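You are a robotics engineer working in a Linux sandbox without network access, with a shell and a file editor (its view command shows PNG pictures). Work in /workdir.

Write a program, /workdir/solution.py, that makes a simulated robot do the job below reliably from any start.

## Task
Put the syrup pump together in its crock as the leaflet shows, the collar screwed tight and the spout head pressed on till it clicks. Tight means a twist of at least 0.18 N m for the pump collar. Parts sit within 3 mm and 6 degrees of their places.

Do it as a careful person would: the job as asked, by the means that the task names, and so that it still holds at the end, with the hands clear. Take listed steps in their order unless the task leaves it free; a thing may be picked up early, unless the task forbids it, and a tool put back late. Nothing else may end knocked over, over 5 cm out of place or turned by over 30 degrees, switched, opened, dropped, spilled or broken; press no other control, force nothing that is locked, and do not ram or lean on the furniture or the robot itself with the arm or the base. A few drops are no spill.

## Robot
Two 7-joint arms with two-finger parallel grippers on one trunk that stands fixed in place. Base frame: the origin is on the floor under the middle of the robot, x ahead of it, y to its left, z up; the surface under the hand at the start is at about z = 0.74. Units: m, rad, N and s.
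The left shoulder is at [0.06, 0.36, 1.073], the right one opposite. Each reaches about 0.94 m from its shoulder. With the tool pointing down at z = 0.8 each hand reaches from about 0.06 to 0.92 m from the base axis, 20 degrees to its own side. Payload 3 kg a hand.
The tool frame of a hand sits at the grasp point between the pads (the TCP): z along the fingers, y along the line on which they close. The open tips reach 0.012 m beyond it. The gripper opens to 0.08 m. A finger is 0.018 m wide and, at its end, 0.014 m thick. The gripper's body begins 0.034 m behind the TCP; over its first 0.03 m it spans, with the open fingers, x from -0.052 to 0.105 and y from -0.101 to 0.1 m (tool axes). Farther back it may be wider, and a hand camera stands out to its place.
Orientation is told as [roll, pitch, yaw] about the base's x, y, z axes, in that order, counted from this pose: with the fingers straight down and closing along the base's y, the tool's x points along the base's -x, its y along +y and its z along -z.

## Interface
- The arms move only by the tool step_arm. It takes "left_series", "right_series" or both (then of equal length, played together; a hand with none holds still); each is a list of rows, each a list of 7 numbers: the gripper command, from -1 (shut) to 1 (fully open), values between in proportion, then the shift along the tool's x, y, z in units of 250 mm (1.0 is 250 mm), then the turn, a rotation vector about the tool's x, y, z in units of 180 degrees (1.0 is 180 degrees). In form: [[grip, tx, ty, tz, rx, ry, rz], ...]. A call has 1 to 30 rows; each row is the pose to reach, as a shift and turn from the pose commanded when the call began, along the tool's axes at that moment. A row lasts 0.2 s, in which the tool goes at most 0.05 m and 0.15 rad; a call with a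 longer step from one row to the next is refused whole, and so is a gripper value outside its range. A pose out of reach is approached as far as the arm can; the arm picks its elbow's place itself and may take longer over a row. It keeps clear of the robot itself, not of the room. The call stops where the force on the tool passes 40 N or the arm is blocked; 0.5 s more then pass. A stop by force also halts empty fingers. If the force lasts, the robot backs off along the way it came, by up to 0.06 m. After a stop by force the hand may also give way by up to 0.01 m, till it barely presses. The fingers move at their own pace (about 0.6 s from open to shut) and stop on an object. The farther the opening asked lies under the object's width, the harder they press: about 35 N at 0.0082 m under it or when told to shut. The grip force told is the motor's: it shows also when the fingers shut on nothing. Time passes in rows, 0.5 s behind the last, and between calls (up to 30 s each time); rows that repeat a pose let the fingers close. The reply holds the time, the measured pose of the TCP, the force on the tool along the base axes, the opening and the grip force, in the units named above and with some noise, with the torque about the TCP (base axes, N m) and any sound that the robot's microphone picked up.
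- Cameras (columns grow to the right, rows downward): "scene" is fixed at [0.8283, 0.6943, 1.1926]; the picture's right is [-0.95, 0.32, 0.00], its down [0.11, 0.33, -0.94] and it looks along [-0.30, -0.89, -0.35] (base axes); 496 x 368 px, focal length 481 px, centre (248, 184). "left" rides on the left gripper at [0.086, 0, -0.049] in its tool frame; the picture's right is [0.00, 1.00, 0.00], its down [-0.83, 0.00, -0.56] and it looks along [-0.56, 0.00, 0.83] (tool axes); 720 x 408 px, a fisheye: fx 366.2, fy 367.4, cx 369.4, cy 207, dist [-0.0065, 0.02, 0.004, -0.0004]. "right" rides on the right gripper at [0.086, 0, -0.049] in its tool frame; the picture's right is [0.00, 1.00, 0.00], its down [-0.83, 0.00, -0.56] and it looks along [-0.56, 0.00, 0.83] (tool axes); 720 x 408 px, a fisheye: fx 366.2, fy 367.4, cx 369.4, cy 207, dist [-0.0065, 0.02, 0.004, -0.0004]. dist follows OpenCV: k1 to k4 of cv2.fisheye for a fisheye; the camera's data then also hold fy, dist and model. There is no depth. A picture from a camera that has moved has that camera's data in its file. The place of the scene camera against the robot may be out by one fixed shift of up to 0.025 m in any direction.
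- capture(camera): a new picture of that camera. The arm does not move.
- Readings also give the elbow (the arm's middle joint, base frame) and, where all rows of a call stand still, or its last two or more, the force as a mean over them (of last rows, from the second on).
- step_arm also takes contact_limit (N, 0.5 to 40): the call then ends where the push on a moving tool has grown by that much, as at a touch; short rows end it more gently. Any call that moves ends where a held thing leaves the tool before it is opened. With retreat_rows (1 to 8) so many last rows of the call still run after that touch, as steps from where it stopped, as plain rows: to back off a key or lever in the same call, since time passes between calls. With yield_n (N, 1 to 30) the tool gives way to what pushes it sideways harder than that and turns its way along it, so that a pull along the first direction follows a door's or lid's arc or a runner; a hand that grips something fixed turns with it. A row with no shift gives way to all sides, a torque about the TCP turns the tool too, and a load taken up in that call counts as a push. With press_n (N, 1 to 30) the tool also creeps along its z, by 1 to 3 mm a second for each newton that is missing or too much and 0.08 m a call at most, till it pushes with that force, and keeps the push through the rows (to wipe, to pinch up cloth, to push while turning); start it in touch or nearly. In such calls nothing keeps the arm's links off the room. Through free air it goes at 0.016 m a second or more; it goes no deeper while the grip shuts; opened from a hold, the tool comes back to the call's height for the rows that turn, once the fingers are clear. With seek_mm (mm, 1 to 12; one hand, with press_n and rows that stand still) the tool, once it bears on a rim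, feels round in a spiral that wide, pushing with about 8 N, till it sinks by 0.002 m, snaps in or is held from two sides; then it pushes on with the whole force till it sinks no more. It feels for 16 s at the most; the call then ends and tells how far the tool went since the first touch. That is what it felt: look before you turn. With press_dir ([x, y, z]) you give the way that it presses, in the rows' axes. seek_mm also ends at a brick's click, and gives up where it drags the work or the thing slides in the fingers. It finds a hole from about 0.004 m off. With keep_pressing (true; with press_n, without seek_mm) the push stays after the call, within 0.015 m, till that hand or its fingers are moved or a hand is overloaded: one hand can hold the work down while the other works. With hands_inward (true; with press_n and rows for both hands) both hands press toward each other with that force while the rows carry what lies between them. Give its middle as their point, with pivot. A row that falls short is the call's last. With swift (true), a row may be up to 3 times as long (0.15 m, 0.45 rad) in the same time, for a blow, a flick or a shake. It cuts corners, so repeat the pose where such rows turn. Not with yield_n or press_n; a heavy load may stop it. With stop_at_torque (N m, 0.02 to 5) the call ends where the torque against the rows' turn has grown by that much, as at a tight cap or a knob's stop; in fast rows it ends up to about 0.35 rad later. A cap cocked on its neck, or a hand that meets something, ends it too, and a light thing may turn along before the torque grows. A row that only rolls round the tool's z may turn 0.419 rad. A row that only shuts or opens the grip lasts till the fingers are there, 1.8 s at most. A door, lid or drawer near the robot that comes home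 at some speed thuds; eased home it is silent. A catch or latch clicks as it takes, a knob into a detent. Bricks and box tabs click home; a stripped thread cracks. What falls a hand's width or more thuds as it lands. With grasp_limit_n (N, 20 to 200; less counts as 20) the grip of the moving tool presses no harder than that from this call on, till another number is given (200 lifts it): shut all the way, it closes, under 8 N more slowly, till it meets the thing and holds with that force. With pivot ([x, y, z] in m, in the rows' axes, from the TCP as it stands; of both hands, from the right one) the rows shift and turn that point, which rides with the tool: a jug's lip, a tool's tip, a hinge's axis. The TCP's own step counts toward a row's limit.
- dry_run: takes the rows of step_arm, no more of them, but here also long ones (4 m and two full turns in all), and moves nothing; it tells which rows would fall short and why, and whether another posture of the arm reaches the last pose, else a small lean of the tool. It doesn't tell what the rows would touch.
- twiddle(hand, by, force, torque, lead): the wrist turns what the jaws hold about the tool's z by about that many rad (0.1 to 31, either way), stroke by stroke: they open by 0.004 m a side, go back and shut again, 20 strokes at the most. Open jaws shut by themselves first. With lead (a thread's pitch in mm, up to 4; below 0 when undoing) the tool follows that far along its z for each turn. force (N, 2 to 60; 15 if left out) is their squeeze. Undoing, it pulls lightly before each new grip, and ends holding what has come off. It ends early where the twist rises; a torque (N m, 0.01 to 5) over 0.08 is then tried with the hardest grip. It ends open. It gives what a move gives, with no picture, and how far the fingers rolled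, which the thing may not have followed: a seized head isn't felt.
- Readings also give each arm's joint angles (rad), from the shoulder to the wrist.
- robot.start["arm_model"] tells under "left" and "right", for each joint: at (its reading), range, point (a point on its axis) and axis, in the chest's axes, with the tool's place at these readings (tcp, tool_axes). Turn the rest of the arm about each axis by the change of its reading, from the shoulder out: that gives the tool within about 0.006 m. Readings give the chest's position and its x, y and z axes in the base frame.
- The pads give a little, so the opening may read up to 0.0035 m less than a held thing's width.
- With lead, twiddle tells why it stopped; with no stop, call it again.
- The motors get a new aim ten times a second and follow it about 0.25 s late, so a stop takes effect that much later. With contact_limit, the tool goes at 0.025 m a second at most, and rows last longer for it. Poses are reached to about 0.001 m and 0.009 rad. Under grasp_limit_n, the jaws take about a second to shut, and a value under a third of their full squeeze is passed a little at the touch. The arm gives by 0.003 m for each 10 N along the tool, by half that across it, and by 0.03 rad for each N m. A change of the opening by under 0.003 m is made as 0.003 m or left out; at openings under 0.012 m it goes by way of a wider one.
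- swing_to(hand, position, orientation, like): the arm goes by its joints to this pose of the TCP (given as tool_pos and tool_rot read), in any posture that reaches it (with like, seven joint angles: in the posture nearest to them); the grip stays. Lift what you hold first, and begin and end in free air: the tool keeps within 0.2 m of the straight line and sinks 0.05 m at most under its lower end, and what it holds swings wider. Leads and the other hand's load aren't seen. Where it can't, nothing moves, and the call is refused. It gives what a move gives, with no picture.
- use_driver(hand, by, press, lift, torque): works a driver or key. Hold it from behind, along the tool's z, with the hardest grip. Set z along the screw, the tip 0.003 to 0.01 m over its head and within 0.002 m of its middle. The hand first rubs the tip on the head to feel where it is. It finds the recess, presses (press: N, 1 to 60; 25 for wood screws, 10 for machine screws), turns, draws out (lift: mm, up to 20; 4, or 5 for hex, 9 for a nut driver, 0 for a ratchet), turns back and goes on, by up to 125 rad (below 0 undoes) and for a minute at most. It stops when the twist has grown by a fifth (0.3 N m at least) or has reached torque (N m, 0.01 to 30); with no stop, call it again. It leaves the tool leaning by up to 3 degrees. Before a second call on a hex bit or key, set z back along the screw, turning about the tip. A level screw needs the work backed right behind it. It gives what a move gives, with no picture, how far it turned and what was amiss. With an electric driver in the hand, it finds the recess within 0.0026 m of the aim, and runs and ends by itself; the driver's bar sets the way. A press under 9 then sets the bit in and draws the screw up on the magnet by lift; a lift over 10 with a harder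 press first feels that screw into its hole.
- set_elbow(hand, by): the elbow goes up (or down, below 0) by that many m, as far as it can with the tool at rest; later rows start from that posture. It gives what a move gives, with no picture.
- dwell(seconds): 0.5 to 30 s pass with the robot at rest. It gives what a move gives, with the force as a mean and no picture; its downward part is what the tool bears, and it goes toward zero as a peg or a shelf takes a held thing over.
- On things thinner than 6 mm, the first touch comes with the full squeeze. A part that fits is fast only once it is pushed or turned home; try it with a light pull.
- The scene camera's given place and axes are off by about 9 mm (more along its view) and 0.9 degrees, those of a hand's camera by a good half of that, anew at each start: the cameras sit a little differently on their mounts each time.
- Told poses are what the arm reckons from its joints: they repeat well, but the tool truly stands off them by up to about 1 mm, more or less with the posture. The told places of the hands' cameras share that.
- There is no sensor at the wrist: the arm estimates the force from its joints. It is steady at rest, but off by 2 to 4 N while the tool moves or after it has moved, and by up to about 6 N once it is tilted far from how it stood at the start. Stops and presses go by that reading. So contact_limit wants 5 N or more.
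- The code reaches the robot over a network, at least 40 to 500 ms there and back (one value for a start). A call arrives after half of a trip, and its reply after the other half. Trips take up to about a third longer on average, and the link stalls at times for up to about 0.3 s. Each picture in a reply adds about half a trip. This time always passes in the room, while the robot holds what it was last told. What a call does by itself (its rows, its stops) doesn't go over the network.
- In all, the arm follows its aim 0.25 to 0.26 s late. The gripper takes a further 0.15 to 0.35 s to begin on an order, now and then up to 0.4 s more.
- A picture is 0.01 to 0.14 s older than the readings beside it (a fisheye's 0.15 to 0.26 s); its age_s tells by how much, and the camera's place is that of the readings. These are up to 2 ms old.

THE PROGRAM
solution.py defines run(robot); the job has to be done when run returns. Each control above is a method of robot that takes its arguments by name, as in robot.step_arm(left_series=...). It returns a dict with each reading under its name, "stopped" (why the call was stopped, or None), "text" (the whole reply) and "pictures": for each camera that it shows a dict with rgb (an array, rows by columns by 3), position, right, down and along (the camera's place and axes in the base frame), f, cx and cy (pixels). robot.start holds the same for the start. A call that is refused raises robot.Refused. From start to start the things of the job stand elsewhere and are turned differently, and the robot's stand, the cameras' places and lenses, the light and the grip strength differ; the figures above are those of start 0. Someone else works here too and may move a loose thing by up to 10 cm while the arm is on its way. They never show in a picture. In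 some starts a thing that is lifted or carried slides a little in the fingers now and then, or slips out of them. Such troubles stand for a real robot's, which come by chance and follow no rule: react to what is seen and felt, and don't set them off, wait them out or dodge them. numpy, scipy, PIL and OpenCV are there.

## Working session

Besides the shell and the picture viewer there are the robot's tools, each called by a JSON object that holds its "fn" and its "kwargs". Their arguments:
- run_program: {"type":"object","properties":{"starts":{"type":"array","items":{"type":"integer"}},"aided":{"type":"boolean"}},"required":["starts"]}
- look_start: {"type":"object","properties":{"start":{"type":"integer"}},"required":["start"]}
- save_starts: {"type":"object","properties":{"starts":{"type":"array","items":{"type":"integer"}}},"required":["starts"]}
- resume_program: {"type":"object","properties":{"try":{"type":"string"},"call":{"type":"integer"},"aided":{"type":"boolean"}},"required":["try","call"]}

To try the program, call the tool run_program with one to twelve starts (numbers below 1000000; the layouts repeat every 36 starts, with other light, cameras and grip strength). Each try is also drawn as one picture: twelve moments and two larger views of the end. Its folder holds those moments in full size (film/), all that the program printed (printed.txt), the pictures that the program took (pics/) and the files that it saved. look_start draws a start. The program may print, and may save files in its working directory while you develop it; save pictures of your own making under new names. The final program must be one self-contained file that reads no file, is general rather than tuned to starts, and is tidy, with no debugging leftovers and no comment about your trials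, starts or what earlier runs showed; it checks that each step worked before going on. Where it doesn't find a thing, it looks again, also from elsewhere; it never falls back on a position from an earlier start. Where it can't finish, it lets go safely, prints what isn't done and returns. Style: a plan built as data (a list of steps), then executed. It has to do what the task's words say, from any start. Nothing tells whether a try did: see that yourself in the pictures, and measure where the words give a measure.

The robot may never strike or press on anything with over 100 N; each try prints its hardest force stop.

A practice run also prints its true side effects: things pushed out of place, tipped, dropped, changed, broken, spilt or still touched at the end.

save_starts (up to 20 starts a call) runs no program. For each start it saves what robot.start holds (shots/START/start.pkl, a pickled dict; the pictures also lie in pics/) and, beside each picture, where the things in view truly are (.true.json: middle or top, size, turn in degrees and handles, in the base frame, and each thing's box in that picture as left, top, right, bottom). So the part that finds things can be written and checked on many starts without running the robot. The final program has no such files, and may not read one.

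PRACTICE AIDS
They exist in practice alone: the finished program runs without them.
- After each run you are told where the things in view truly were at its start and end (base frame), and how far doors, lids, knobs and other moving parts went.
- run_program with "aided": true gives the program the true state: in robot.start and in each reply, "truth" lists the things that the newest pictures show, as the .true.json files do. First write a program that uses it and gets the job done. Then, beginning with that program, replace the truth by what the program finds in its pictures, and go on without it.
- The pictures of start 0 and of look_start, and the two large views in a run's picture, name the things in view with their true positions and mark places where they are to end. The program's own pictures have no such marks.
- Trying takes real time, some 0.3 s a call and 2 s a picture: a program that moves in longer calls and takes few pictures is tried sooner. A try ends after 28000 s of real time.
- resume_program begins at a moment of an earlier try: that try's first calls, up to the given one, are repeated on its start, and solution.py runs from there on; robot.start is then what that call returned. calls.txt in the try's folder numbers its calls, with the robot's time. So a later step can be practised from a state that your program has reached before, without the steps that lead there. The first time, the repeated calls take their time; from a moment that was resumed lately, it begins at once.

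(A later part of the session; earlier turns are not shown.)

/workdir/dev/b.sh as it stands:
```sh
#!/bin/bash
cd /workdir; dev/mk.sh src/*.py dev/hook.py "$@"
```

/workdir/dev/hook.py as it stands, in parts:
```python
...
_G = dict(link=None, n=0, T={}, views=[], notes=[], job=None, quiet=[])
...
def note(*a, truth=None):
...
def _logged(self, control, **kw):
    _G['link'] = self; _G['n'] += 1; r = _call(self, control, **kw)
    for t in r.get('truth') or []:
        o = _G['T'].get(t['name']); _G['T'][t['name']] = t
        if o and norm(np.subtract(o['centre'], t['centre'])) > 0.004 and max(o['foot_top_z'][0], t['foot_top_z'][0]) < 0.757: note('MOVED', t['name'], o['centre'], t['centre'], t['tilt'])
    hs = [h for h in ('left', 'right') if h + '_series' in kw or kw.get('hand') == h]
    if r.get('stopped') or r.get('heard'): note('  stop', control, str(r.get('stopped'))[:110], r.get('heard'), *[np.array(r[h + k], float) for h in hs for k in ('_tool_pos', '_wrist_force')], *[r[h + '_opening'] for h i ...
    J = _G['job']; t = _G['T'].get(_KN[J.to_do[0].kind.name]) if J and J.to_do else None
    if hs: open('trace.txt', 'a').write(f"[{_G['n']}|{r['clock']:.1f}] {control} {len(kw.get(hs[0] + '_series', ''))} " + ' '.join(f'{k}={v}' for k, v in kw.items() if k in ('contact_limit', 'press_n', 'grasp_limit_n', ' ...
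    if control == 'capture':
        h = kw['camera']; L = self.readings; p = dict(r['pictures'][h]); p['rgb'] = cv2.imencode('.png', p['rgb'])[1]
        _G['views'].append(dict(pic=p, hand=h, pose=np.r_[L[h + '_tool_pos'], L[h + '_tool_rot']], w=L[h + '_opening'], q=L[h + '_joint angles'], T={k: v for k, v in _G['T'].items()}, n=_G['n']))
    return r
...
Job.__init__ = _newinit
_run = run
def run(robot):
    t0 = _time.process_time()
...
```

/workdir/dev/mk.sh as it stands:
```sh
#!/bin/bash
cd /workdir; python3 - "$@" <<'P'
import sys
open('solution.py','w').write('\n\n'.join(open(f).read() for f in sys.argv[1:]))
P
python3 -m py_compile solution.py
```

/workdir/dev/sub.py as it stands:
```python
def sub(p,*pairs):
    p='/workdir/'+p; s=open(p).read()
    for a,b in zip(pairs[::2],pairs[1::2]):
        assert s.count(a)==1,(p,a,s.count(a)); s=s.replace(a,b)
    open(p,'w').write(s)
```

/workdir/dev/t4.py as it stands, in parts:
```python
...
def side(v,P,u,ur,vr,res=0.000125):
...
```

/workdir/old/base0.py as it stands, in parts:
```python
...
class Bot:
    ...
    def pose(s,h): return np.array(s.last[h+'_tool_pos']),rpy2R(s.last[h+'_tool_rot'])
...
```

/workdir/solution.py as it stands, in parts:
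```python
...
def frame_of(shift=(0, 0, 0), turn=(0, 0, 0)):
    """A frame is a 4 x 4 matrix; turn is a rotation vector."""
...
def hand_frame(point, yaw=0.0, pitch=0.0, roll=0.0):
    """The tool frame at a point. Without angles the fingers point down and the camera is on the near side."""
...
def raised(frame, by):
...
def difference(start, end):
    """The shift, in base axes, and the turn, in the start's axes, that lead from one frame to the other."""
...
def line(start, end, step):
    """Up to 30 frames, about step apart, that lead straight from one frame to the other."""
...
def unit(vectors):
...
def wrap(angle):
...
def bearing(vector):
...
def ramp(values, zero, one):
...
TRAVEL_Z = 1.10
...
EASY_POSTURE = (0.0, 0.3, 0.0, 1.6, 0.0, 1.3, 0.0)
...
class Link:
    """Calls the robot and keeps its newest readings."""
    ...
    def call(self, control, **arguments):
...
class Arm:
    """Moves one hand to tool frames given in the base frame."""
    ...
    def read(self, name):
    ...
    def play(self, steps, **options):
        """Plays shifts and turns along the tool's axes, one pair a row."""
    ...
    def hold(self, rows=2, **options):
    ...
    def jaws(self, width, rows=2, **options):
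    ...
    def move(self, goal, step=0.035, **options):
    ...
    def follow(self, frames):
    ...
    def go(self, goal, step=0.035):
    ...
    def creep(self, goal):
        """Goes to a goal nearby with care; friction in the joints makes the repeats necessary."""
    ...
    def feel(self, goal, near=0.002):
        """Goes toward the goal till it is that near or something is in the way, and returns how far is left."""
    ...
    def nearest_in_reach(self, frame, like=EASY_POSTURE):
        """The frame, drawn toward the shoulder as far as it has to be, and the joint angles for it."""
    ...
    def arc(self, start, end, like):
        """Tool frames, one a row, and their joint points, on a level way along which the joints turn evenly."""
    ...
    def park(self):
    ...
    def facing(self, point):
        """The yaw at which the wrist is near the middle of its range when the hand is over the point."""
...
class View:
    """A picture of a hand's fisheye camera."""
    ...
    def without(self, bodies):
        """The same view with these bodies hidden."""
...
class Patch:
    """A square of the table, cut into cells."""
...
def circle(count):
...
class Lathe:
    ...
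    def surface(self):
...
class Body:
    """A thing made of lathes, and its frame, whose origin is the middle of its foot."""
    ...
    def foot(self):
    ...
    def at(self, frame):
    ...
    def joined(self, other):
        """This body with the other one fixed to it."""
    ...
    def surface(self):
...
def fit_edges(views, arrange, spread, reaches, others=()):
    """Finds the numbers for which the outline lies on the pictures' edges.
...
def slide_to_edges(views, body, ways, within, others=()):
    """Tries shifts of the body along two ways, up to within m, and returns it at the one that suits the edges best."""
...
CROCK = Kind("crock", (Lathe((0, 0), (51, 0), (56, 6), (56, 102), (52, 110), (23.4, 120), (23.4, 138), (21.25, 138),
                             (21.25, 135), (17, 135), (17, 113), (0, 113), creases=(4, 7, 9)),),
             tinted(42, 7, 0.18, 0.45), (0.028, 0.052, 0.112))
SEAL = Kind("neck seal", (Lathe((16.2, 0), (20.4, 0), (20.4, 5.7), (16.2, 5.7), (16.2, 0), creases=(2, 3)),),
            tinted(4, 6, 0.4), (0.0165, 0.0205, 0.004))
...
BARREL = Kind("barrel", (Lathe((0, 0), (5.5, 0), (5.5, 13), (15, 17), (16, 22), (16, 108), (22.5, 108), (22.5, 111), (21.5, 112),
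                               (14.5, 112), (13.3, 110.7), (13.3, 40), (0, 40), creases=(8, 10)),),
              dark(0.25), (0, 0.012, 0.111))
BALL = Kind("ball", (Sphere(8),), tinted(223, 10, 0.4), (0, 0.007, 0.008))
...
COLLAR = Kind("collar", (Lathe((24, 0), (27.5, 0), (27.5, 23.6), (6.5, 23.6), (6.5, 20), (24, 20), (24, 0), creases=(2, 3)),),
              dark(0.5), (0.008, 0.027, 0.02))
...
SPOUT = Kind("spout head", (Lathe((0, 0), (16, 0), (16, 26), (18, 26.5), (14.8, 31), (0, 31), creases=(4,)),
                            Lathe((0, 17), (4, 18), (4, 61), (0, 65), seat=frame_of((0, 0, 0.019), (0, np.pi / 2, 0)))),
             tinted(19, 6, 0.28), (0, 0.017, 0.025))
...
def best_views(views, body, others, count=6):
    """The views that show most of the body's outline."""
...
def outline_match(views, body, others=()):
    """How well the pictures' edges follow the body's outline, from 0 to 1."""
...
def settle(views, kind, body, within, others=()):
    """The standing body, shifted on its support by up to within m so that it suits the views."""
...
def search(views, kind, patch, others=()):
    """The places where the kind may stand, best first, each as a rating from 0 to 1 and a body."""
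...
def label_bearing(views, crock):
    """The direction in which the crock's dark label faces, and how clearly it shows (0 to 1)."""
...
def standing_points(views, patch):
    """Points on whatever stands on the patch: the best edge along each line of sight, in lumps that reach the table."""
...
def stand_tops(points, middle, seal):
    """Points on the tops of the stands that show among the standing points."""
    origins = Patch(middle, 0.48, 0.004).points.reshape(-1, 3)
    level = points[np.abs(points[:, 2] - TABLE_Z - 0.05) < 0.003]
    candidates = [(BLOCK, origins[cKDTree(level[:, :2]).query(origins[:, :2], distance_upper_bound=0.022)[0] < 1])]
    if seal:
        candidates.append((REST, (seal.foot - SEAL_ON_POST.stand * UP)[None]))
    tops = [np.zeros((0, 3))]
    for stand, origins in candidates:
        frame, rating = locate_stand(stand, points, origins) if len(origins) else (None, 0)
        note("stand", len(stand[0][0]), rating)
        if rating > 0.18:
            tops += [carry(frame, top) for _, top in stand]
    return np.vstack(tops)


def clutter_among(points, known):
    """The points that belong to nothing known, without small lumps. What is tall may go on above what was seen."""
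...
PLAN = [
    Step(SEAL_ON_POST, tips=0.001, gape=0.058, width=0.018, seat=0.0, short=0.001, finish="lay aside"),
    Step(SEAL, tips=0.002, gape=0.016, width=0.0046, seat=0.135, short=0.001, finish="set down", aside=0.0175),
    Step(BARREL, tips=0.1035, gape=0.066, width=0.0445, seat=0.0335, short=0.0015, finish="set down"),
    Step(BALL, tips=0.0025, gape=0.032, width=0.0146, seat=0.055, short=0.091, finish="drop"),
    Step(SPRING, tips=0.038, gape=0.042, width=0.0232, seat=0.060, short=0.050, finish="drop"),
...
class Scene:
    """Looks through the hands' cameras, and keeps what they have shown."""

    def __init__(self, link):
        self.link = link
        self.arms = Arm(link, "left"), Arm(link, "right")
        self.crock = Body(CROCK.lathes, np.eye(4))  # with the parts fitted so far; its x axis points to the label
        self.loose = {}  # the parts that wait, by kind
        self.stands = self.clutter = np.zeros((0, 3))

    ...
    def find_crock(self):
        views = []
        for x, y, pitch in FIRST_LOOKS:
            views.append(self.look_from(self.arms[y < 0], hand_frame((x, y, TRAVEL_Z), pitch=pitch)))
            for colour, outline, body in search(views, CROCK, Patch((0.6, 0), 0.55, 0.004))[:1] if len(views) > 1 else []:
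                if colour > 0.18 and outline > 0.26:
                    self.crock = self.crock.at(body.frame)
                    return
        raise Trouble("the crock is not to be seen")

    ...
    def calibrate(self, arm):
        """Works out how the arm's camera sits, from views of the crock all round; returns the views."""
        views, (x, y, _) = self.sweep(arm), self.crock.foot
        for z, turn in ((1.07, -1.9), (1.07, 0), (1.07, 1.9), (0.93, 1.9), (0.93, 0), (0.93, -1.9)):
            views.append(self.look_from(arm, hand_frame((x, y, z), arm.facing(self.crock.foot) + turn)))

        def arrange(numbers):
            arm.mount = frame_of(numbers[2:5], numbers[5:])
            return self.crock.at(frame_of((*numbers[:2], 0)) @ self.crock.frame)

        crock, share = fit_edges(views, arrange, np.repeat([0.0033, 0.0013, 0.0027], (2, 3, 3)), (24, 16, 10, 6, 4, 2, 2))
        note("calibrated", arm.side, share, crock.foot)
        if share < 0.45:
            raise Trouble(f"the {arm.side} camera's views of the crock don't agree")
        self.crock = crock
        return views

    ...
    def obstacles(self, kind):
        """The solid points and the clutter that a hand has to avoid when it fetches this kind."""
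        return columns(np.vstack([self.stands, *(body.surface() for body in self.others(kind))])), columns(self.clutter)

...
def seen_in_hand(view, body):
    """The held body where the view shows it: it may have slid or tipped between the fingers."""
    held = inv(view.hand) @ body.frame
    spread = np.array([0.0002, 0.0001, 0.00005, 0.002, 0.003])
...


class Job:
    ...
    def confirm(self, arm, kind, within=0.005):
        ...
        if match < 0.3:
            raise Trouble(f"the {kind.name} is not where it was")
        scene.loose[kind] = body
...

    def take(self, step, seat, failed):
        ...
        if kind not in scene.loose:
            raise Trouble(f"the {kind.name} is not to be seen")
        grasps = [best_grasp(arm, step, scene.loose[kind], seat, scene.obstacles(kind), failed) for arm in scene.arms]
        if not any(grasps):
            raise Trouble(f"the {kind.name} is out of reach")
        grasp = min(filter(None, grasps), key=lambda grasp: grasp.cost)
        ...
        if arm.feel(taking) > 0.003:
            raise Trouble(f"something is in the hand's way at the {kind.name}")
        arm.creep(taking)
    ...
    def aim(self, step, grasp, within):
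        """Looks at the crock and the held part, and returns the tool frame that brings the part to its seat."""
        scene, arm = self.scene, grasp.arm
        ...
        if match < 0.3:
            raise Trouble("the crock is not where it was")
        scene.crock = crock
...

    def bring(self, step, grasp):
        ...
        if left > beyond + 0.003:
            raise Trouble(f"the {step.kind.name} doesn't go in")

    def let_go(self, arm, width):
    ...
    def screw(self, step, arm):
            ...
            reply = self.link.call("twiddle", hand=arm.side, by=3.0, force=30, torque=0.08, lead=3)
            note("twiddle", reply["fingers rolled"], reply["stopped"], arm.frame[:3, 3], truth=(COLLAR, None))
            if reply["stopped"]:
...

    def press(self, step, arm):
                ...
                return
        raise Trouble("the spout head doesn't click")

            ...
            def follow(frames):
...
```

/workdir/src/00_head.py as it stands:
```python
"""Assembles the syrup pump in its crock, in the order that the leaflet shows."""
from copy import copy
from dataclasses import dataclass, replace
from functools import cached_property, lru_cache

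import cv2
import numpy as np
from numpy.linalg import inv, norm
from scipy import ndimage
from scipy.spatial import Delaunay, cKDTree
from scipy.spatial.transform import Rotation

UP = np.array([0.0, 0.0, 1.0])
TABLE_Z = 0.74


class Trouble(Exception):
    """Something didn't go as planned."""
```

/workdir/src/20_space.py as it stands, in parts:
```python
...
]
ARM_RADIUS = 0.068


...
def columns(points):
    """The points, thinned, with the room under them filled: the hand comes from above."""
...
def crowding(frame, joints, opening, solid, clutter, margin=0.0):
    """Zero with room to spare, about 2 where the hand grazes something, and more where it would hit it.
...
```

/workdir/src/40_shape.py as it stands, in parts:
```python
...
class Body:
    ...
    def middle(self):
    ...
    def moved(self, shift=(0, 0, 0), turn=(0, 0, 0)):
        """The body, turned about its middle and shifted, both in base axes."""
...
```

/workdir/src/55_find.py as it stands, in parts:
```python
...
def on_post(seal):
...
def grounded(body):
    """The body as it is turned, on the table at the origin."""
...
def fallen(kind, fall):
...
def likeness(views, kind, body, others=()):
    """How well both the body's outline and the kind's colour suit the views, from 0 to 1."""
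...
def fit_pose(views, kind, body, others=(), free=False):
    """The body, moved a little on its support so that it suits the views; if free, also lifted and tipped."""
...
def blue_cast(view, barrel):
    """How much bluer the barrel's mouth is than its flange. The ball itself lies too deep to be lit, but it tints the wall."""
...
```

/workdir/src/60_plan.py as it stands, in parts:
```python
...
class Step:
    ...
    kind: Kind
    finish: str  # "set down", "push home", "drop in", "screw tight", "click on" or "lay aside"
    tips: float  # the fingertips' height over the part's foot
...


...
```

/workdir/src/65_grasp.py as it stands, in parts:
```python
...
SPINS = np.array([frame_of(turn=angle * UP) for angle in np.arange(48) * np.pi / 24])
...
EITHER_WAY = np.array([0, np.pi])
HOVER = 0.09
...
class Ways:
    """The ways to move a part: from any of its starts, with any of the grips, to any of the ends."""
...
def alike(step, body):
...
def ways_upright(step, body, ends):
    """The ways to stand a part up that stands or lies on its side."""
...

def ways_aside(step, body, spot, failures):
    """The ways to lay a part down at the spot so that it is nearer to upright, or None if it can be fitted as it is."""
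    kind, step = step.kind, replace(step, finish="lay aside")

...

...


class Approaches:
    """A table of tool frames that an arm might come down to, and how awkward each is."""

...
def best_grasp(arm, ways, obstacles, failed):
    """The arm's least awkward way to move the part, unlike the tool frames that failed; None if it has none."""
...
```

```bash
cd /workdir && python3 - <<'E'
exec(open('/workdir/dev/sub.py').read())
s=open('/workdir/src/65_grasp.py').read()
a=s.index('def ways_aside('); b=s.index('class Approaches')
s=s[:a]+'''def ways_from_above(step, body, point, across, ends, cost=0.0):
    """The ways to move a part without tipping it; the jaws close on the point, across a level direction."""
    held = inv(body.frame) @ frame_of(point) @ grips(step, across + EITHER_WAY)
    return Ways(step, body.frame[None], held, ends, cost)


def ways_to_fit(step, body, seat, spot, failures):
    """The ways to bring a part to its seat or, if it can't go there as it is, to lay it down better at the spot."""
    kind, aside = step.kind, replace(step, finish="lay aside")

    def at_spot(*bodies, gap=0.001):
        return np.vstack([frame_of((*spot[:2], gap)) @ SPINS @ grounded(body).frame for body in bodies])

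    if kind is SEAL and on_post(body):
        return [ways_upright(replace(OFF_POST, tips=OFF_POST.tips + 0.0005 * failures), body, at_spot(body))]
    if kind is SEAL and body.tilt > 0.15:
        rim = carry(body.frame, 0.018 * unit(body.frame[2, :3] * [1, 1, 0]) + 0.0057 * UP)
        by_rim = replace(aside, tips=-0.0045, gape=0.022, aside=0.0)
        return [ways_from_above(by_rim, body, rim, bearing(rim - body.middle) + np.pi / 2, at_spot(body))]
    if body.tilt > UPSIDE_DOWN:
        lying = [fallen(kind, fall) for fall in kind.falls if fall[1] < 180]
        spins = np.add.outer([-bearing(pose.frame[2]) for pose in lying], EITHER_WAY).ravel()
        held = frame_of(0.012 * UP, (np.pi, 0, 0)) @ grips(replace(step, tips=0.0), spins)
        ways = [Ways(aside, alike(step, body), held, at_spot(*lying, gap=0.002))]
    elif body.tilt > TOPPLED and kind is SPOUT:
        ways = [ways_upright(replace(aside, tips=-0.004), body, at_spot(body.at(np.eye(4)), gap=0.0055))]
    else:
        ways = [ways_upright(step, body, alike(step, body.at(raised(seat, step.short))))]
    if body.tilt > TOPPLED:
        as_it_lies = replace(aside, tips=max(-0.007, TABLE_Z + 0.0015 - body.middle[2]), widths=(0.008, step.widths[1]))
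        across = bearing(body.frame[:3, 0 if kind is SPOUT else 2])
        ways.append(ways_from_above(as_it_lies, body, body.middle, across, at_spot(body), cost=7.0))
    return ways


'''+s[b:]
open('/workdir/src/65_grasp.py','w').write(s)
E
cat > src/70_scene.py <<'E'
# ---------------------------------------------------------------- keeping track of the table

# Where the hands look from: x, y and pitch. A sweep counts from the crock, with y toward the arm's own side.
FIRST_LOOKS = [(0.56, 0.2, 0.5), (0.56, -0.2, 0.5), (0.4, -0.4, 0.4), (0.4, 0.4, 0.4), (0.4, 0.05, 0.2), (0.7, 0.05, 0.3)]
SWEEP = [(-0.22, 0.22, 0.4), (-0.06, 0.22, 0.45), (0.1, 0.22, 0.1), (0.1, 0.04, 0.1), (-0.06, 0.04, 0.45), (-0.22, 0.04, 0.4)]
WIDE_SWEEP = [(-0.3, 0.12, 0.55), (-0.3, 0.4, 0.5), (-0.1, 0.45, 0.3), (0.15, 0.4, 0.1), (0.25, 0.15, 0.0), (0.0, 0.12, 0.3)]


class Scene:
    """Looks through the hands' cameras, and keeps what they have shown."""

    def __init__(self, link):
        self.link = link
        self.arms = Arm(link, "left"), Arm(link, "right")
        self.crock = Body(CROCK.lathes, np.eye(4))  # with the parts fitted so far; its x axis points to the label
        self.fitted = {CROCK: np.eye(4)}  # their frames in the crock's, by kind
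        self.loose = {}  # the parts that wait, by kind
        self.stands = self.clutter = np.zeros((0, 3))

    def others(self, kind):
        return [self.crock, *(body for other, body in self.loose.items() if other is not kind)]

    def obstacles(self, kind=None):
        """The solid points and the clutter that a hand has to avoid when it fetches this kind."""
        return columns(np.vstack([self.stands, *(body.surface() for body in self.others(kind))])), columns(self.clutter)

    def seat(self, step):
        return self.crock.frame @ frame_of((*self.fitted[step.guide][:2, 3], step.seat))

    def join(self, kind, body):
        self.fitted[kind] = inv(self.crock.frame) @ body.frame
        self.crock = self.crock.joined(body)

    def free_spot(self, kind):
        """A point on the table, amid the things, with room for the hand and not far from this part."""
        points = np.vstack(self.obstacles(kind))
        spots = Patch(self.crock.foot, 0.3, 0.01).points.reshape(-1, 3)
        things = np.vstack([points, self.loose[kind].middle, self.crock.foot + 0.13 * circle(8)])
        spots = spots[Delaunay(things[:, :2]).find_simplex(spots[:, :2]) >= 0]
        room = [cKDTree(points[points[:, 2] > TABLE_Z + height, :2]).query(spots[:, :2])[0] - wanted
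                for height, wanted in ((0, 0.075), (0.035, 0.125))]
        way = norm(spots - self.loose[kind].foot, axis=1) + norm(spots - self.crock.foot, axis=1) + 10 * ramp(spots[:, 0], 0.65, 1.65)
        return spots[(np.minimum(room, 0).sum(0) - 0.05 * way).argmax()]

    def nearest_arm(self, point):
        return min(self.arms, key=lambda arm: norm(arm.shoulder - point))

    def swing(self, arm, frame, like=EASY_POSTURE):
        for other in self.arms:
            if other is not arm:
                other.park()
        arm.swing(frame, like)

    def carry_over(self, arm, load, goal, like):
        """Carries a load, given as points in the tool frame, to over the goal, as low as the things on the way allow."""
        obstacles = self.obstacles()
        things = cKDTree(np.vstack(obstacles))
        lowest = max(goal[2, 3], arm.frame[2, 3])
        for z in np.arange(lowest, max(lowest, TRAVEL_Z) + 0.03, 0.03):
            start, end = (raised(frame, z - frame[2, 3]) for frame in (arm.frame, goal))
            start, end = arm.nearest_in_reach(start, arm.read("joint angles"))[0], arm.nearest_in_reach(end, like)[0]
            frames, joints = arm.arc(start, end, like)
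            if (things.query(np.vstack([carry(frame, load) for frame in (start, *frames)]))[0].min() > 0.012
                    and all(crowding(*row, 0.08, *obstacles, margin=0.015) < 1 for row in zip(frames[:-1], joints))):
                break
        note("carry", z, goal[2, 3], len(frames))
        arm.follow(np.vstack([line(arm.frame, start, 0.035), frames]))

    def look(self, arm):
        self.link.call("dwell", seconds=0.5)
        return View(self.link.call("capture", camera=arm.side)["pictures"][arm.side], arm)

    def look_from(self, arm, frame):
        """A view from this tool frame, or from as near to it as there is reach and room."""
        frame, angles = arm.nearest_in_reach(frame)
        joints, obstacles = arm.chain.place(angles[None])[0][0], self.obstacles()
        while frame[2, 3] < TRAVEL_Z and crowding(frame, joints, 0.08, *obstacles, margin=0.005) > 1:
            frame, joints = raised(frame, 0.01), joints + 0.01 * UP
        frame = arm.nearest_in_reach(frame)[0]
        self.swing(arm, frame)
        if frame[2, 3] < TRAVEL_Z - 0.005:
            arm.go(frame)
        return self.look(arm)

    def look_round(self, point, turns):
        arm = self.nearest_arm(point)
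        return [self.look_from(arm, hand_frame(point, arm.facing(point) + turn)) for turn in turns]

    def look_into_crock(self):
        arm = self.nearest_arm(self.crock.foot)
        tipped = hand_frame(np.zeros(3), arm.facing(self.crock.foot), 0.35)
        return self.look_from(arm, frame_of(self.crock.foot + 0.31 * UP - carry(tipped, LENS)) @ tipped)

    def sweep(self, arm, places=SWEEP):
        x, y, _ = self.crock.foot
        return [self.look_from(arm, hand_frame((max(x + ahead, 0.3), y + aside * arm.outward, TRAVEL_Z - 0.02), pitch=pitch))
                for ahead, aside, pitch in places]

    def find_crock(self):
        views = []
        for x, y, pitch in FIRST_LOOKS:
            views.append(self.look_from(self.arms[y < 0], hand_frame((x, y, TRAVEL_Z), pitch=pitch)))
            for rating, body in search(views, CROCK, Patch((0.6, 0), 0.55, 0.004))[:1] if len(views) > 1 else []:
                note("first look", rating, body.foot)
                if rating > 0.22:
                    self.crock = self.crock.at(frame_of(body.foot - self.crock.foot) @ self.crock.frame)
                    return
        raise Trouble("the crock is not to be seen")

    def track_crock(self, views, within, others=()):
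        crock = settle(views, CROCK, self.crock, within, others)
        match = outline_match(views, crock, others)
        note("crock", match, (crock.foot - self.crock.foot) * 1e3, truth=(CROCK, crock))
        if match < 0.3:
            raise Trouble("the crock is not where it was")
        self.crock = crock

    def read_label(self):
        """Looks at the crock from its label's side, and measures where the label faces."""
        front = self.crock.frame[:3, 0]
        spot = self.crock.foot + 0.13 * front + 0.32 * UP
        arm = min(self.arms, key=lambda arm: abs(wrap(bearing(-front) - arm.facing(spot))))
        views = [self.look_from(arm, hand_frame(spot, bearing(-front)))]
        self.track_crock(views, 0.008)
        angle, clear = label_bearing(views, self.crock)
        self.crock = self.crock.at(frame_of(self.crock.foot, angle * UP))
        note("label", np.degrees(angle), clear, truth=(CROCK, self.crock))
        if clear < 0.3:
            raise Trouble("the crock's label is not to be seen")

    def calibrate(self, arm):
        """Works out how the arm's camera sits, from views of the crock all round; returns the views."""
        views, (x, y, _) = self.sweep(arm), self.crock.foot
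        for z, turn in ((1.07, -1.9), (1.07, 0), (1.07, 1.9), (0.93, 1.9), (0.93, 0), (0.93, -1.9)):
            views.append(self.look_from(arm, hand_frame((x, y, z), arm.facing(self.crock.foot) + turn)))

        def arrange(numbers):
            arm.mount = frame_of(numbers[2:5], numbers[5:])
            return self.crock.moved((*numbers[:2], 0))

        crock, share = fit_edges(views, arrange, np.repeat([0.0033, 0.0013, 0.0027], (2, 3, 3)), (24, 16, 10, 6, 4, 2, 2))
        note("calibrated", arm.side, share, crock.foot)
        if share < 0.45:
            raise Trouble(f"the {arm.side} camera's views of the crock don't agree")
        self.crock = crock
        return views

    def survey(self, kinds, views):
        """Finds the crock, those of these kinds that stand upright, and whatever else is on the table."""
        self.track_crock(best_views(views, self.crock, ()), 0.012)
        self.crock = self.crock.at(frame_of(self.crock.foot, label_bearing(views, self.crock)[0] * UP))
        self.loose = {}
        for kind in kinds:
            for rating, body in search(views, kind, Patch(self.crock.foot, 0.46, 0.002), (self.crock,))[:1]:
                note("found", kind.name, rating, body.foot, truth=(kind, body))
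                if rating > 0.3:
                    self.loose[kind] = body
        bodies = self.others(None)
        points = standing_points([view.without(bodies) for view in views], Patch(self.crock.foot, 0.48, 0.0025))
        self.stands = np.vstack([self.stands, stand_tops(points, self.crock.foot, self.loose.get(SEAL))])
        known = np.vstack([self.stands, *(body.surface() for body in bodies)])
        self.clutter = np.vstack([self.clutter[self.clutter[:, 2] > TABLE_Z + 0.12], clutter_among(points, known)])

    def examine(self, kind, point):
        """Looks for a part from close by, however it may lie, and notes it if it is near this point."""
        self.loose.pop(kind, None)
        views, others = self.look_round(point * [1, 1, 0] + (TABLE_Z + 0.15) * UP, (1.3, 0, -1.3)), self.others(kind)
        bodies = [body for _, body in search(views, kind, Patch(point, 0.08, 0.002), others, or_fallen=True)[:4]]
        if kind is SEAL:
            bodies = [fit_pose(views, kind, body, others, free=True) for body in bodies]
        rating, body = max(((likeness(views, kind, body, others), body) for body in bodies), key=lambda entry: entry[0], default=(0, None))
        note("examined", kind.name, rating, *([body.middle, np.degrees(body.tilt)] if body else []), truth=(kind, None))
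        if rating > 0.42:
            self.loose[kind] = body
            self.clutter = self.clutter[cKDTree(body.surface()[:, :2]).query(self.clutter[:, :2])[0] > 0.012]
        return kind in self.loose

    def track_down(self, kind, views):
        """Searches the views for a part that may have fallen, and examines the likeliest places."""
        self.loose.pop(kind, None)
        places = []
        for rating, body in search(views, kind, Patch(self.crock.foot, 0.55, 0.002), self.others(kind), or_fallen=True):
            if rating > 0.12 and len(places) < 4 and all(norm(body.middle - place) > 0.05 for place in places):
                places.append(body.middle)
                note("candidate", kind.name, rating, body.middle, np.degrees(body.tilt), truth=(kind, None))
        return any(self.examine(kind, place) for place in places)

    def confirm(self, arm, kind):
        """Looks at a waiting part from the hand that is over it, and returns its frame."""
        views, others = [self.look(arm)], self.others(kind)
        body = settle(views, kind, self.loose[kind], 0.005, others)
        match = outline_match(views, body, others)
        note("confirm", kind.name, match, body.foot, truth=(kind, body))
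        if match < 0.28:
            raise Trouble(f"the {kind.name} is not where it was")
        self.loose[kind] = body
        return body.frame

    def on_seat(self, step):
        """Looks the part's seat over, and returns the part as it sits there, or None."""
        kind, part = step.kind, Body(step.kind.lathes, self.seat(step))
        if step.finish == "drop in":
            view = self.look_into_crock()
            self.track_crock([view], 0.008)
            barrel = Body(BARREL.lathes, self.crock.frame @ self.fitted[BARREL])
            part = part.at(self.seat(step))
            note("inside", kind.name, blue_cast(view, barrel), outline_match([view], part, (barrel,)), truth=(kind, part))
            return part if (blue_cast(view, barrel) > 0.1 if kind is BALL else outline_match([view], part, (barrel,)) > 0.3) else None
        views = self.look_round(part.top + 0.055 * UP, (0.8, -0.8))
        self.track_crock(views, 0.008, (part,))
        part = slide_to_edges(views, part.at(raised(self.seat(step), 0.005)), [UP], 0.008, (self.crock,))
        part = fit_pose(views, kind, part, (self.crock,), free=True)
        rating = likeness(views, kind, part, (self.crock,))
        note("on seat", kind.name, rating, difference(self.seat(step), part.frame)[0] * 1e3, np.degrees(difference(self.seat(step), part.frame)[1]), truth=(kind, part))
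        return part if rating > 0.3 else None
E
cat > src/80_job.py <<'E'
# ---------------------------------------------------------------- the job

ATTEMPTS = 6
NUDGES = 0.0013 * np.vstack([np.zeros(3), circle(6)[[0, 2, 4, 1, 3, 5]]])
TIGHT_TORQUE = 0.4  # well over the 0.18 N m asked for, as the arm feels a twist only roughly


def seen_in_hand(view, body):
    """The held body where the view shows it: it may have slid or tipped between the fingers."""
    def fitted(guess):
        held = inv(view.hand) @ guess.frame
        spread = np.array([0.0002, 0.0001, 0.0001, 0.002, 0.003])
        return fit_edges([view], lambda n: body.at(view.hand @ frame_of(n[:3], (*n[3:], 0)) @ held), spread, (5, 3, 2, 2))

    near, near_share = fitted(body)
    far, far_share = fitted(slide_to_edges([view], body.moved(-0.012 * UP), [UP], 0.013))
    note("in hand", near_share, (near.foot - body.foot) * 1e3, np.degrees(difference(body.frame, near.frame)[1]), far_share, (far.foot - body.foot) * 1e3)
    return far if far_share > max(0.35, near_share + 0.1) else near


def sits_right(step, seat, part, above=0.0):
    """Whether the part is in its place, or on its axis and up to so far above it."""
    shift, turn = difference(seat, part.frame)
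    askew = norm(turn) if step.kind is SPOUT else part.tilt
    return norm(shift - np.clip(shift[2], 0, above) * UP) < 0.0027 and askew < 0.09


class Job:
    def __init__(self, robot):
        self.link = Link(robot)
        self.scene = Scene(self.link)
        self.mishaps = Trouble, robot.Refused
        self.to_do = list(PLAN)
        self.carried = None  # the grasp on a part that may still be put back
        self.failed = []  # the tool frames in which the present part couldn't be taken

    def take(self, grasp):
        scene, step, arm = self.scene, grasp.step, grasp.arm
        kind, taking = step.kind, grasp.start @ inv(grasp.held)
        scene.loose[kind] = scene.loose[kind].at(grasp.start)
        scene.swing(arm, taking, grasp.taking_posture)
        arm.jaws(step.gape)
        arm.go(raised(taking, HOVER))
        arm.feel(raised(scene.confirm(arm, kind) @ inv(grasp.held), 0.035))
        taking = scene.confirm(arm, kind) @ inv(grasp.held)
        arm.creep(raised(taking, 0.035))
        self.failed.append(taking)
        if arm.feel(taking) > 0.003:
            raise Trouble(f"something is in the hand's way at the {kind.name}")
        arm.creep(taking)
        arm.jaws(0, 4, grasp_limit_n=step.squeeze)
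        note("shut", kind.name, arm.opening, arm.read("gripper_force"))
        part = scene.loose.pop(kind)
        if step.finish != "lay aside":
            was = part
            part = settle([scene.look(arm)], kind, part, 0.002)
            note("gripped", kind.name, (part.foot - was.foot) @ arm.frame[:3, :3] * 1e3, truth=(kind, part))
        grasp.start, grasp.held = part.frame, inv(arm.frame) @ part.frame
        self.carried = grasp
        arm.move(raised(taking, 0.006), step=0.0003 if kind is SEAL else 0.002)
        self.check_hold(grasp)
        self.failed.pop()

    def check_hold(self, grasp):
        grasp.arm.hold(3)
        note("holds", grasp.step.kind.name, grasp.arm.opening)
        if not grasp.step.widths[0] <= grasp.arm.opening <= grasp.step.widths[1]:
            raise Trouble(f"the fingers don't hold the {grasp.step.kind.name}")

    def carry(self, grasp, goal, posture):
        """Carries the held part to over this frame of it."""
        load = Body(grasp.step.kind.lathes, grasp.held).surface()
        grasp.arm.go(raised(grasp.arm.frame, 0.015), step=0.005)
        self.scene.carry_over(grasp.arm, load, goal @ inv(grasp.held), posture)

    def put_down(self, grasp, goal, posture):
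        """Sets the held part down in this frame of it, and lets go."""
        arm, down = grasp.arm, goal @ inv(grasp.held)
        if norm(arm.frame[:3, 3] - down[:3, 3]) > 0.025:
            self.carry(grasp, raised(goal, 0.06), posture)
            arm.go(raised(down, 0.04))
        arm.feel(down, 0.001)
        self.carried = None
        arm.let_go(grasp.step.gape)

    def aim(self, step, grasp, within):
        """Looks at the crock and the held part, and returns the tool frame that brings the part to its seat."""
        view = self.scene.look(grasp.arm)
        part = seen_in_hand(view, Body(step.kind.lathes, view.hand @ grasp.held))
        note("held", step.kind.name, truth=(step.kind, part))
        grasp.held = inv(view.hand) @ part.frame
        self.scene.track_crock([view], within, (part,))
        return frame_of(self.scene.seat(step)[:3, 3] - grasp.end[:3, 3]) @ grasp.end @ inv(grasp.held)

    def lower(self, step, grasp):
        """Brings the held part over its seat and lowers it in, feeling for the way where it catches."""
        scene, arm = self.scene, grasp.arm
        entry = scene.crock.surface()[:, 2].max() - scene.seat(step)[2, 3]
        self.carry(grasp, raised(grasp.end, entry + 0.025 - step.short), grasp.putting_posture)
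        self.check_hold(grasp)
        arm.go(raised(self.aim(step, grasp, 0.008), entry + 0.02))
        home = self.aim(step, grasp, 0.004)
        beyond = 0 if step.finish == "drop in" else 0.004
        for nudge in NUDGES:
            goal = frame_of(nudge) @ home
            arm.creep(raised(goal, min(arm.frame[2, 3] - home[2, 3], entry) + 0.004))
            left = arm.feel(raised(goal, step.short - beyond), beyond + 0.0015) - beyond
            note("lowered", step.kind.name, left * 1e3, (arm.frame - home)[:2, 3] * 1e3, truth=(step.kind, None))
            self.check_hold(grasp)
            if left < 0.003:
                self.carried = None
                return home
        raise Trouble(f"the {step.kind.name} doesn't go in")

    def click_on(self, arm):
        for force in (10, 20, 25, 30, 30):
            reply = arm.press(force, 10)
            note("press", force, arm.frame[:3, 3], reply.get("heard"))
            if reply.get("heard"):
                return
        raise Trouble("the spout head doesn't click")

    def place(self, step):
        """Brings the part from the table to its seat, by way of a free spot if it has to be set up first."""
        scene, kind = self.scene, step.kind
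        if kind is SPOUT:
            scene.read_label()
        for _ in range(4):
            if kind not in scene.loose:
                raise Trouble(f"the {kind.name} is not to be seen")
            spot, obstacles = scene.free_spot(kind), scene.obstacles(kind)
            grasps = [best_grasp(arm, ways, obstacles, self.failed)
                      for ways in ways_to_fit(step, scene.loose[kind], scene.seat(step), spot, len(self.failed)) for arm in scene.arms]
            grasp = min(filter(None, grasps), key=lambda grasp: grasp.cost, default=None)
            if not grasp:
                raise Trouble(f"the {kind.name} is out of reach")
            note("grasp", kind.name, grasp.step.finish, grasp.arm.side, grasp.cost, *[np.degrees(np.arccos(min(1, -(f @ inv(grasp.held))[2, 2]))) for f in (grasp.start, grasp.end)])
            self.take(grasp)
            if grasp.step.finish != "lay aside":
                self.lower(step, grasp)
                if step.finish == "click on":
                    self.click_on(grasp.arm)
                grasp.arm.let_go(step.gape)
                return
            self.put_down(grasp, grasp.end, grasp.putting_posture)
            scene.examine(kind, spot)
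        raise Trouble(f"the {kind.name} doesn't stay upright")

    def reach_over(self, step, tips, width):
        """Brings an upright hand over the seated part. Returns its arm and the frame with the fingertips at this height on the part."""
        scene = self.scene
        arm = scene.nearest_arm(scene.crock.foot)

        def frame():
            return hand_frame(scene.seat(step)[:3, 3] + (tips + 0.012) * UP, arm.facing(scene.crock.foot))

        view = scene.look_from(arm, raised(frame(), 0.035))
        scene.track_crock([view], 0.008, (Body(step.kind.lathes, scene.seat(step)),))
        arm.jaws(width)
        arm.creep(raised(frame(), 0.02))
        return arm, frame()

    def push_home(self, step):
        arm, flange = self.reach_over(step, 0.112, 0.03)
        arm.feel(raised(flange, -0.004))
        arm.press(15)
        note("pushed", (arm.frame - flange)[2, 3] * 1e3, truth=(step.kind, None))
        arm.go(raised(flange, 0.04), step=0.01)

    def is_tight(self, arm):
        """Twists what is between the jaws slowly, while pressing the crock onto the table so that it doesn't turn along."""
        arm.jaws(0, 4, grasp_limit_n=200)
        arm.hold(10, press_n=20)
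        stroke = [(np.zeros(3), 0.02 * row * UP) for row in range(1, 31)]
        for rows in (30, 12):
            stopped = arm.play(stroke[:rows], press_n=20, stop_at_torque=TIGHT_TORQUE)["stopped"]
            note("tight", stopped, arm.read("moment"), truth=(COLLAR, None))
            if "torque" not in (stopped or ""):
                return False
        return True

    def screw_tight(self, step, part):
        above = part.foot[2] - self.scene.seat(step)[2, 3]
        arm, grip = self.reach_over(step, above + step.tips, step.gape)
        if arm.feel(grip) > 0.003:
            raise Trouble("something is in the hand's way at the collar")
        for _ in range(18):
            arm.creep(grip)
            reply = self.link.call("twiddle", hand=arm.side, by=3.0, force=30, torque=0.08, lead=3)
            note("twiddle", reply["fingers rolled"], reply["stopped"], arm.frame[:3, 3], truth=(COLLAR, None))
            sunk = 0.003 * reply["fingers rolled"] / (2 * np.pi)
            grip, above = raised(grip, -np.clip(above, 0, sunk)), above - sunk
            if reply["stopped"]:
                if self.is_tight(arm):
                    arm.let_go(step.gape)
                    return
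                arm.move(raised(arm.frame, 0.001))
                arm.jaws(step.gape, 3)
        raise Trouble("the collar doesn't get tight")

    def free_hands(self):
        """Puts back what a hand still holds, and takes the hands away."""
        grasp, self.carried = self.carried, None
        try:
            if grasp:
                grasp.arm.hold(3)
                if grasp.arm.opening > 0.002:
                    self.put_down(grasp, grasp.start, grasp.taking_posture)
        except self.mishaps as mishap:
            print(f"Putting back failed: {mishap}.")
        for arm in self.scene.arms:
            if arm.frame[2, 3] < TRAVEL_Z - 0.03:
                arm.let_go(0.08 if arm.opening > 0.028 else arm.opening + 0.012)

    def look_again(self, step):
        """Finds everything anew. Returns the step's part if it is on its seat; if it is elsewhere, it waits as loose."""
        scene = self.scene
        scene.find_crock()
        views = [view for arm in scene.arms[::-1] for view in scene.sweep(arm)]
        scene.survey([step.kind for step in self.to_do], views)
        part = scene.on_seat(step)
        if part and sits_right(step, scene.seat(step), part, step.short + 0.001 if step.finish in ("push home", "screw tight") else 0):
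            scene.loose.pop(step.kind, None)
            return part
        if part:
            scene.loose[step.kind] = part
        elif not scene.track_down(step.kind, views):
            scene.track_down(step.kind, [view for arm in scene.arms for view in scene.sweep(arm, WIDE_SWEEP)])
        return None

    def fit(self, step, again):
        scene = self.scene
        part = self.look_again(step) if again else None
        if not part:
            self.place(step)
        if step.finish == "push home":
            self.push_home(step)
        if step.finish == "screw tight":
            part = part or scene.on_seat(step)
            if not part or not sits_right(step, scene.seat(step), part, step.short + 0.001):
                raise Trouble("the collar doesn't sit on the neck")
            self.screw_tight(step, part)
        part = scene.on_seat(step)
        if not part or not sits_right(step, scene.seat(step), part):
            raise Trouble(f"the {step.kind.name} is not in its place")
        if step.finish != "drop in":
            scene.join(step.kind, part)

    def prepare(self, again):
        scene = self.scene
        for arm in sorted(scene.arms, key=lambda arm: -abs(arm.frame[1, 3])):
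            arm.park()
        scene.find_crock()
        scene.survey([step.kind for step in PLAN], [view for arm in scene.arms[::-1] for view in scene.calibrate(arm)])

    def persist(self, action):
        """Does something, with new attempts after mishaps. Returns whether it got done."""
        self.failed = []
        for attempt in range(ATTEMPTS):
            try:
                action(attempt > 0)
                return True
            except self.mishaps as mishap:
                note("TROUBLE", mishap, truth=(self.to_do[0].kind, None))
                self.free_hands()
        return False

    def work(self):
        if self.persist(self.prepare):
            while self.to_do and self.persist(partial(self.fit, self.to_do[0])):
                self.to_do.pop(0)
        for arm in self.scene.arms:
            arm.park()


def run(robot):
    job = Job(robot)
    try:
        job.work()
    except job.mishaps as mishap:
        print(f"Stopped: {mishap}.")
    if job.to_do:
        print(f"Not done: {', '.join(step.kind.name for step in job.to_do)}.")
    else:
        print("The pump is put together, the collar is tight and the spout head has clicked.")
E
python3 - <<'E'
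exec(open('/workdir/dev/sub.py').read())
sub('src/00_head.py','cached_property, lru_cache','cached_property, lru_cache, partial')
sub('src/20_space.py','ARM_RADIUS = 0.068\n','LENS = np.array([0.086, 0.0, -0.049])\nARM_RADIUS = 0.068\n')
sub('dev/hook.py',"_run = run\n",'''_fit = Job.fit
_KINDS = {k.name: k for k in (CROCK, *(s.kind for s in PLAN))}
def _newfit(self, step, again):
    S = self.scene
    _pk.dump(dict(crock=S.crock.frame, fitted={k.name: f for k, f in S.fitted.items()}, loose={k.name: b.frame for k, b in S.loose.items()}, stands=S.stands, clutter=S.clutter, mounts=[a.mount for a in S.arms],
                  grips=[a.grip for a in S.arms], left=len(self.to_do), again=again, failed=self.failed, model=self.link.readings['arm_model'], T=_G['T']), open(f"state_{_G['n']}.pkl", 'wb'))
    note('STEP', step.kind.name, again)
    return _fit(self, step, again)
Job.fit = _newfit
def _restore(robot, path):
    D = _pk.load(open(path, 'rb')); robot.start['arm_model'] = D['model']; J = Job(robot); S = J.scene; _G['link'] = J.link; _G['T'] = D['T']
    S.crock = S.crock.at(D['crock'])
    for n, f in D['fitted'].items():
        if n != 'crock': S.join(_KINDS[n], Body(_KINDS[n].lathes, D['crock'] @ f))
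    S.loose = {_KINDS[n]: Body(_KINDS[n].lathes, f) for n, f in D['loose'].items()}; S.stands, S.clutter = D['stands'], D['clutter']
    for a, m, g in zip(S.arms, D['mounts'], D['grips']): a.mount, a.grip = m, g
    J.to_do = J.to_do[-D['left']:]; J.failed = D['failed']
    return J, D['again']
_run = run
''')
E
dev/b.sh && python3 -m pyflakes solution.py 2>/dev/null | head; wc solution.py
```

```text
 1737 10300 87445 solution.py
```

```bash
cd /workdir && python3 - <<'E'
exec(open('/workdir/dev/sub.py').read())
sub('src/80_job.py','arm.let_go(0.08 if arm.opening > 0.028 else arm.opening + 0.012)','arm.let_go(arm.opening + (0.016 if arm.grip == -1 else 0))')
E
dev/b.sh
```

```text
(no output)
```

{"fn": "run_program", "kwargs": {"starts": [0,1,3,9], "aided": true}}

```text
start 0: the program ran to its end; ended at 1199 s after 931 calls; force stops 0; side effects: none; picture: runs/040_start0/film.png
truly, at the start (base frame, m): neck seal middle [0.568, 0.063, 0.759], turned -125.0 degrees; pump barrel middle [0.878, 0.013, 0.796], turned -125.0 degrees; valve ball middle [0.709, 0.101, 0.748], turned 151.0 degrees; pump spring middle [0.726, 0.143, 0.765], turned 23.0 degrees; pump plunger middle [0.737, -0.151, 0.779], turned -150.0 degrees; portion ring middle [0.45, -0.054, 0.747], turned 19.0 degrees; pump collar middle [0.492, -0.152, 0.752], turned -26.0 degrees; spout head middle [0.37, -0.149, 0.755], turned -152.0 degrees; valve rest middle [0.587, 0.089, 0.75], turned -125.0 degrees; syrup crock middle [0.601, -0.106, 0.809], turned -135.0 degrees
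truly, at the end (base frame, m): neck seal middle [0.601, -0.106, 0.879], turned -34.0 degrees; pump barrel middle [0.601, -0.106, 0.83], turned -140.0 degrees; pump spring middle [0.726, 0.143, 0.765], turned 23.0 degrees; pump plunger middle [0.737, -0.151, 0.779], turned -150.0 degrees; portion ring middle [0.45, -0.054, 0.747], turned 19.0 degrees; pump collar middle [0.492, -0.152, 0.752], turned -26.0 degrees; spout head middle [0.37, -0.149, 0.755], turned -152.0 degrees
[308|463|v51] TROUBLE the ball is not in its place || T [0.601, -0.106, 0.804] tilt 90 yaw 15.0 z [0.793, 0.815]
[437|611|v81] TROUBLE the ball is not to be seen || T [0.601, -0.106, 0.804] tilt 90 yaw 15.0 z [0.793, 0.815]
[553|747|v109] TROUBLE the ball is not to be seen || T [0.601, -0.106, 0.804] tilt 90 yaw 15.0 z [0.793, 0.815]
[680|900|v139] TROUBLE the ball is not to be seen || T [0.601, -0.106, 0.804] tilt 90 yaw 15.0 z [0.793, 0.815]
[812|1057|v169] TROUBLE the ball is not to be seen || T [0.601, -0.106, 0.804] tilt 90 yaw 15.0 z [0.793, 0.815]
[930|1196|v196] TROUBLE the ball is not to be seen || T [0.601, -0.106, 0.804] tilt 90 yaw 15.0 z [0.793, 0.815]
Not done: ball, spring, plunger, collar, portion ring, spout head.
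cpu 65 calls 931 views 197

start 1: the program ran to its end; ended at 1334 s after 702 calls; force stops 0; side effects: none; picture: runs/040_start1/film.png
truly, at the start (base frame, m): neck seal middle [0.605, 0.117, 0.759], turned -128.0 degrees; pump barrel middle [0.873, 0.249, 0.796], turned -23.0 degrees; valve ball middle [0.445, 0.102, 0.748], turned -41.0 degrees; pump spring middle [0.615, 0.261, 0.765], turned 152.0 degrees; pump plunger middle [0.517, 0.089, 0.779], turned -162.0 degrees; portion ring middle [0.595, -0.167, 0.747], turned -33.0 degrees; pump collar middle [0.419, -0.165, 0.752], turned 34.0 degrees; spout head middle [0.413, 0.014, 0.755], turned 1.0 degrees; syrup pump leaflet middle [0.732, -0.271, 0.873], turned -130.0 degrees; valve rest middle [0.624, 0.142, 0.75], turned -128.0 degrees; syrup crock middle [0.601, -0.035, 0.809], turned -135.0 degrees; drying block middle [0.76, 0.095, 0.765], turned -135.0 degrees; orange granola card middle [0.837, 0.457, 0.771], turned -135.0 degrees
truly, at the end (base frame, m): pump plunger middle [0.602, -0.032, 0.89], turned -172.0 degrees; portion ring middle [0.601, -0.032, 0.899], turned 139.0 degrees; pump collar middle [0.601, -0.032, 0.879], turned -67.0 degrees; spout head middle [0.582, -0.012, 0.932], turned -137.0 degrees
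[313|531|v51] TROUBLE the ball is not in its place || T [0.601, -0.035, 0.804] tilt 156 yaw -117.0 z [0.792, 0.815]
The pump is put together, the collar is tight and the spout head has clicked.
cpu 50 calls 702 views 106

start 3: the program ran to its end; ended at 1300 s after 750 calls; force stops 0; side effects: none; picture: runs/040_start3/film.png
truly, at the start (base frame, m): neck seal middle [0.616, 0.169, 0.759], turned -154.0 degrees; pump barrel middle [0.683, 0.315, 0.796], turned 83.0 degrees; valve ball middle [0.868, 0.289, 0.748], turned -52.0 degrees; pump spring middle [0.715, 0.128, 0.765], turned 67.0 degrees; pump plunger middle [0.657, -0.103, 0.779], turned 36.0 degrees; portion ring middle [0.505, 0.093, 0.747], turned 72.0 degrees; pump collar middle [0.532, -0.05, 0.752], turned 50.0 degrees; spout head middle [0.424, -0.004, 0.755], turned -109.0 degrees; syrup pump leaflet middle [0.818, -0.229, 0.873], turned -123.0 degrees; syrup crock middle [0.672, 0.035, 0.809], turned -135.0 degrees; valve rest middle [0.645, 0.183, 0.75], turned -154.0 degrees
truly, at the end (base frame, m): pump plunger middle [0.673, 0.036, 0.89], turned 13.0 degrees; portion ring middle [0.672, 0.036, 0.899], turned -118.0 degrees; pump collar middle [0.672, 0.036, 0.879], turned -126.0 degrees; spout head middle [0.652, 0.054, 0.932], turned -132.0 degrees
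[271|431|v45] TROUBLE the barrel is not in its place || T [0.672, 0.036, 0.83] tilt 0 yaw -75.0 z [0.773, 0.886]
The pump is put together, the collar is tight and the spout head has clicked.
cpu 52 calls 750 views 114

start 9: the program ran to its end; ended at 2064 s after 1372 calls; force stops 0; side effects: none; picture: runs/040_start9/film.png
truly, at the start (base frame, m): neck seal middle [0.596, 0.1, 0.759], turned -150.0 degrees; pump barrel middle [0.502, 0.065, 0.796], turned 113.0 degrees; valve ball middle [0.733, -0.094, 0.748], turned 72.0 degrees; pump spring middle [0.666, 0.254, 0.765], turned -77.0 degrees; pump plunger middle [0.655, 0.004, 0.779], turned 120.0 degrees; portion ring middle [0.652, -0.221, 0.747], turned 156.0 degrees; pump collar middle [0.378, -0.248, 0.752], turned 48.0 degrees; spout head middle [0.526, -0.208, 0.755], turned 45.0 degrees; valve rest middle [0.624, 0.116, 0.75], turned -150.0 degrees; syrup crock middle [0.601, -0.106, 0.809], turned -135.0 degrees; syrup pump leaflet middle [0.791, -0.362, 0.873], turned -131.0 degrees; drying block middle [0.76, 0.025, 0.765], turned -135.0 degrees
truly, at the end (base frame, m): pump plunger middle [0.602, -0.105, 0.89], turned 70.0 degrees; portion ring middle [0.602, -0.105, 0.899], turned -106.0 degrees; pump collar middle [0.601, -0.105, 0.879], turned -6.0 degrees; spout head middle [0.582, -0.085, 0.932], turned -135.0 degrees
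[133|189|v27] TROUBLE the left arm stopped: stopped in row 4 (left hand): the held thing left the tool; the commanded pose is now the measured one || T [0.431, -0.09, 0.745] tilt 172 yaw -7.0 z [0.739
[347|500|v61] TROUBLE the barrel is not in its place || T [0.602, -0.105, 0.829] tilt 0 yaw -41.0 z [0.773, 0.885]
[613|847|v96] TROUBLE the spring doesn't go in || T [0.603, -0.103, 0.91] tilt 6 yaw -70.0 z [0.884, 0.937]
[776|1053|v119] TROUBLE the spring doesn't go in || T [0.603, -0.103, 0.91] tilt 4 yaw -72.0 z [0.884, 0.936]
[996|1342|v148] TROUBLE the plunger doesn't go in || T [0.603, -0.106, 0.922] tilt 1 yaw 83.0 z [0.883, 0.962]
The pump is put together, the collar is tight and the spout head has clicked.
cpu 107 calls 1372 views 200
```

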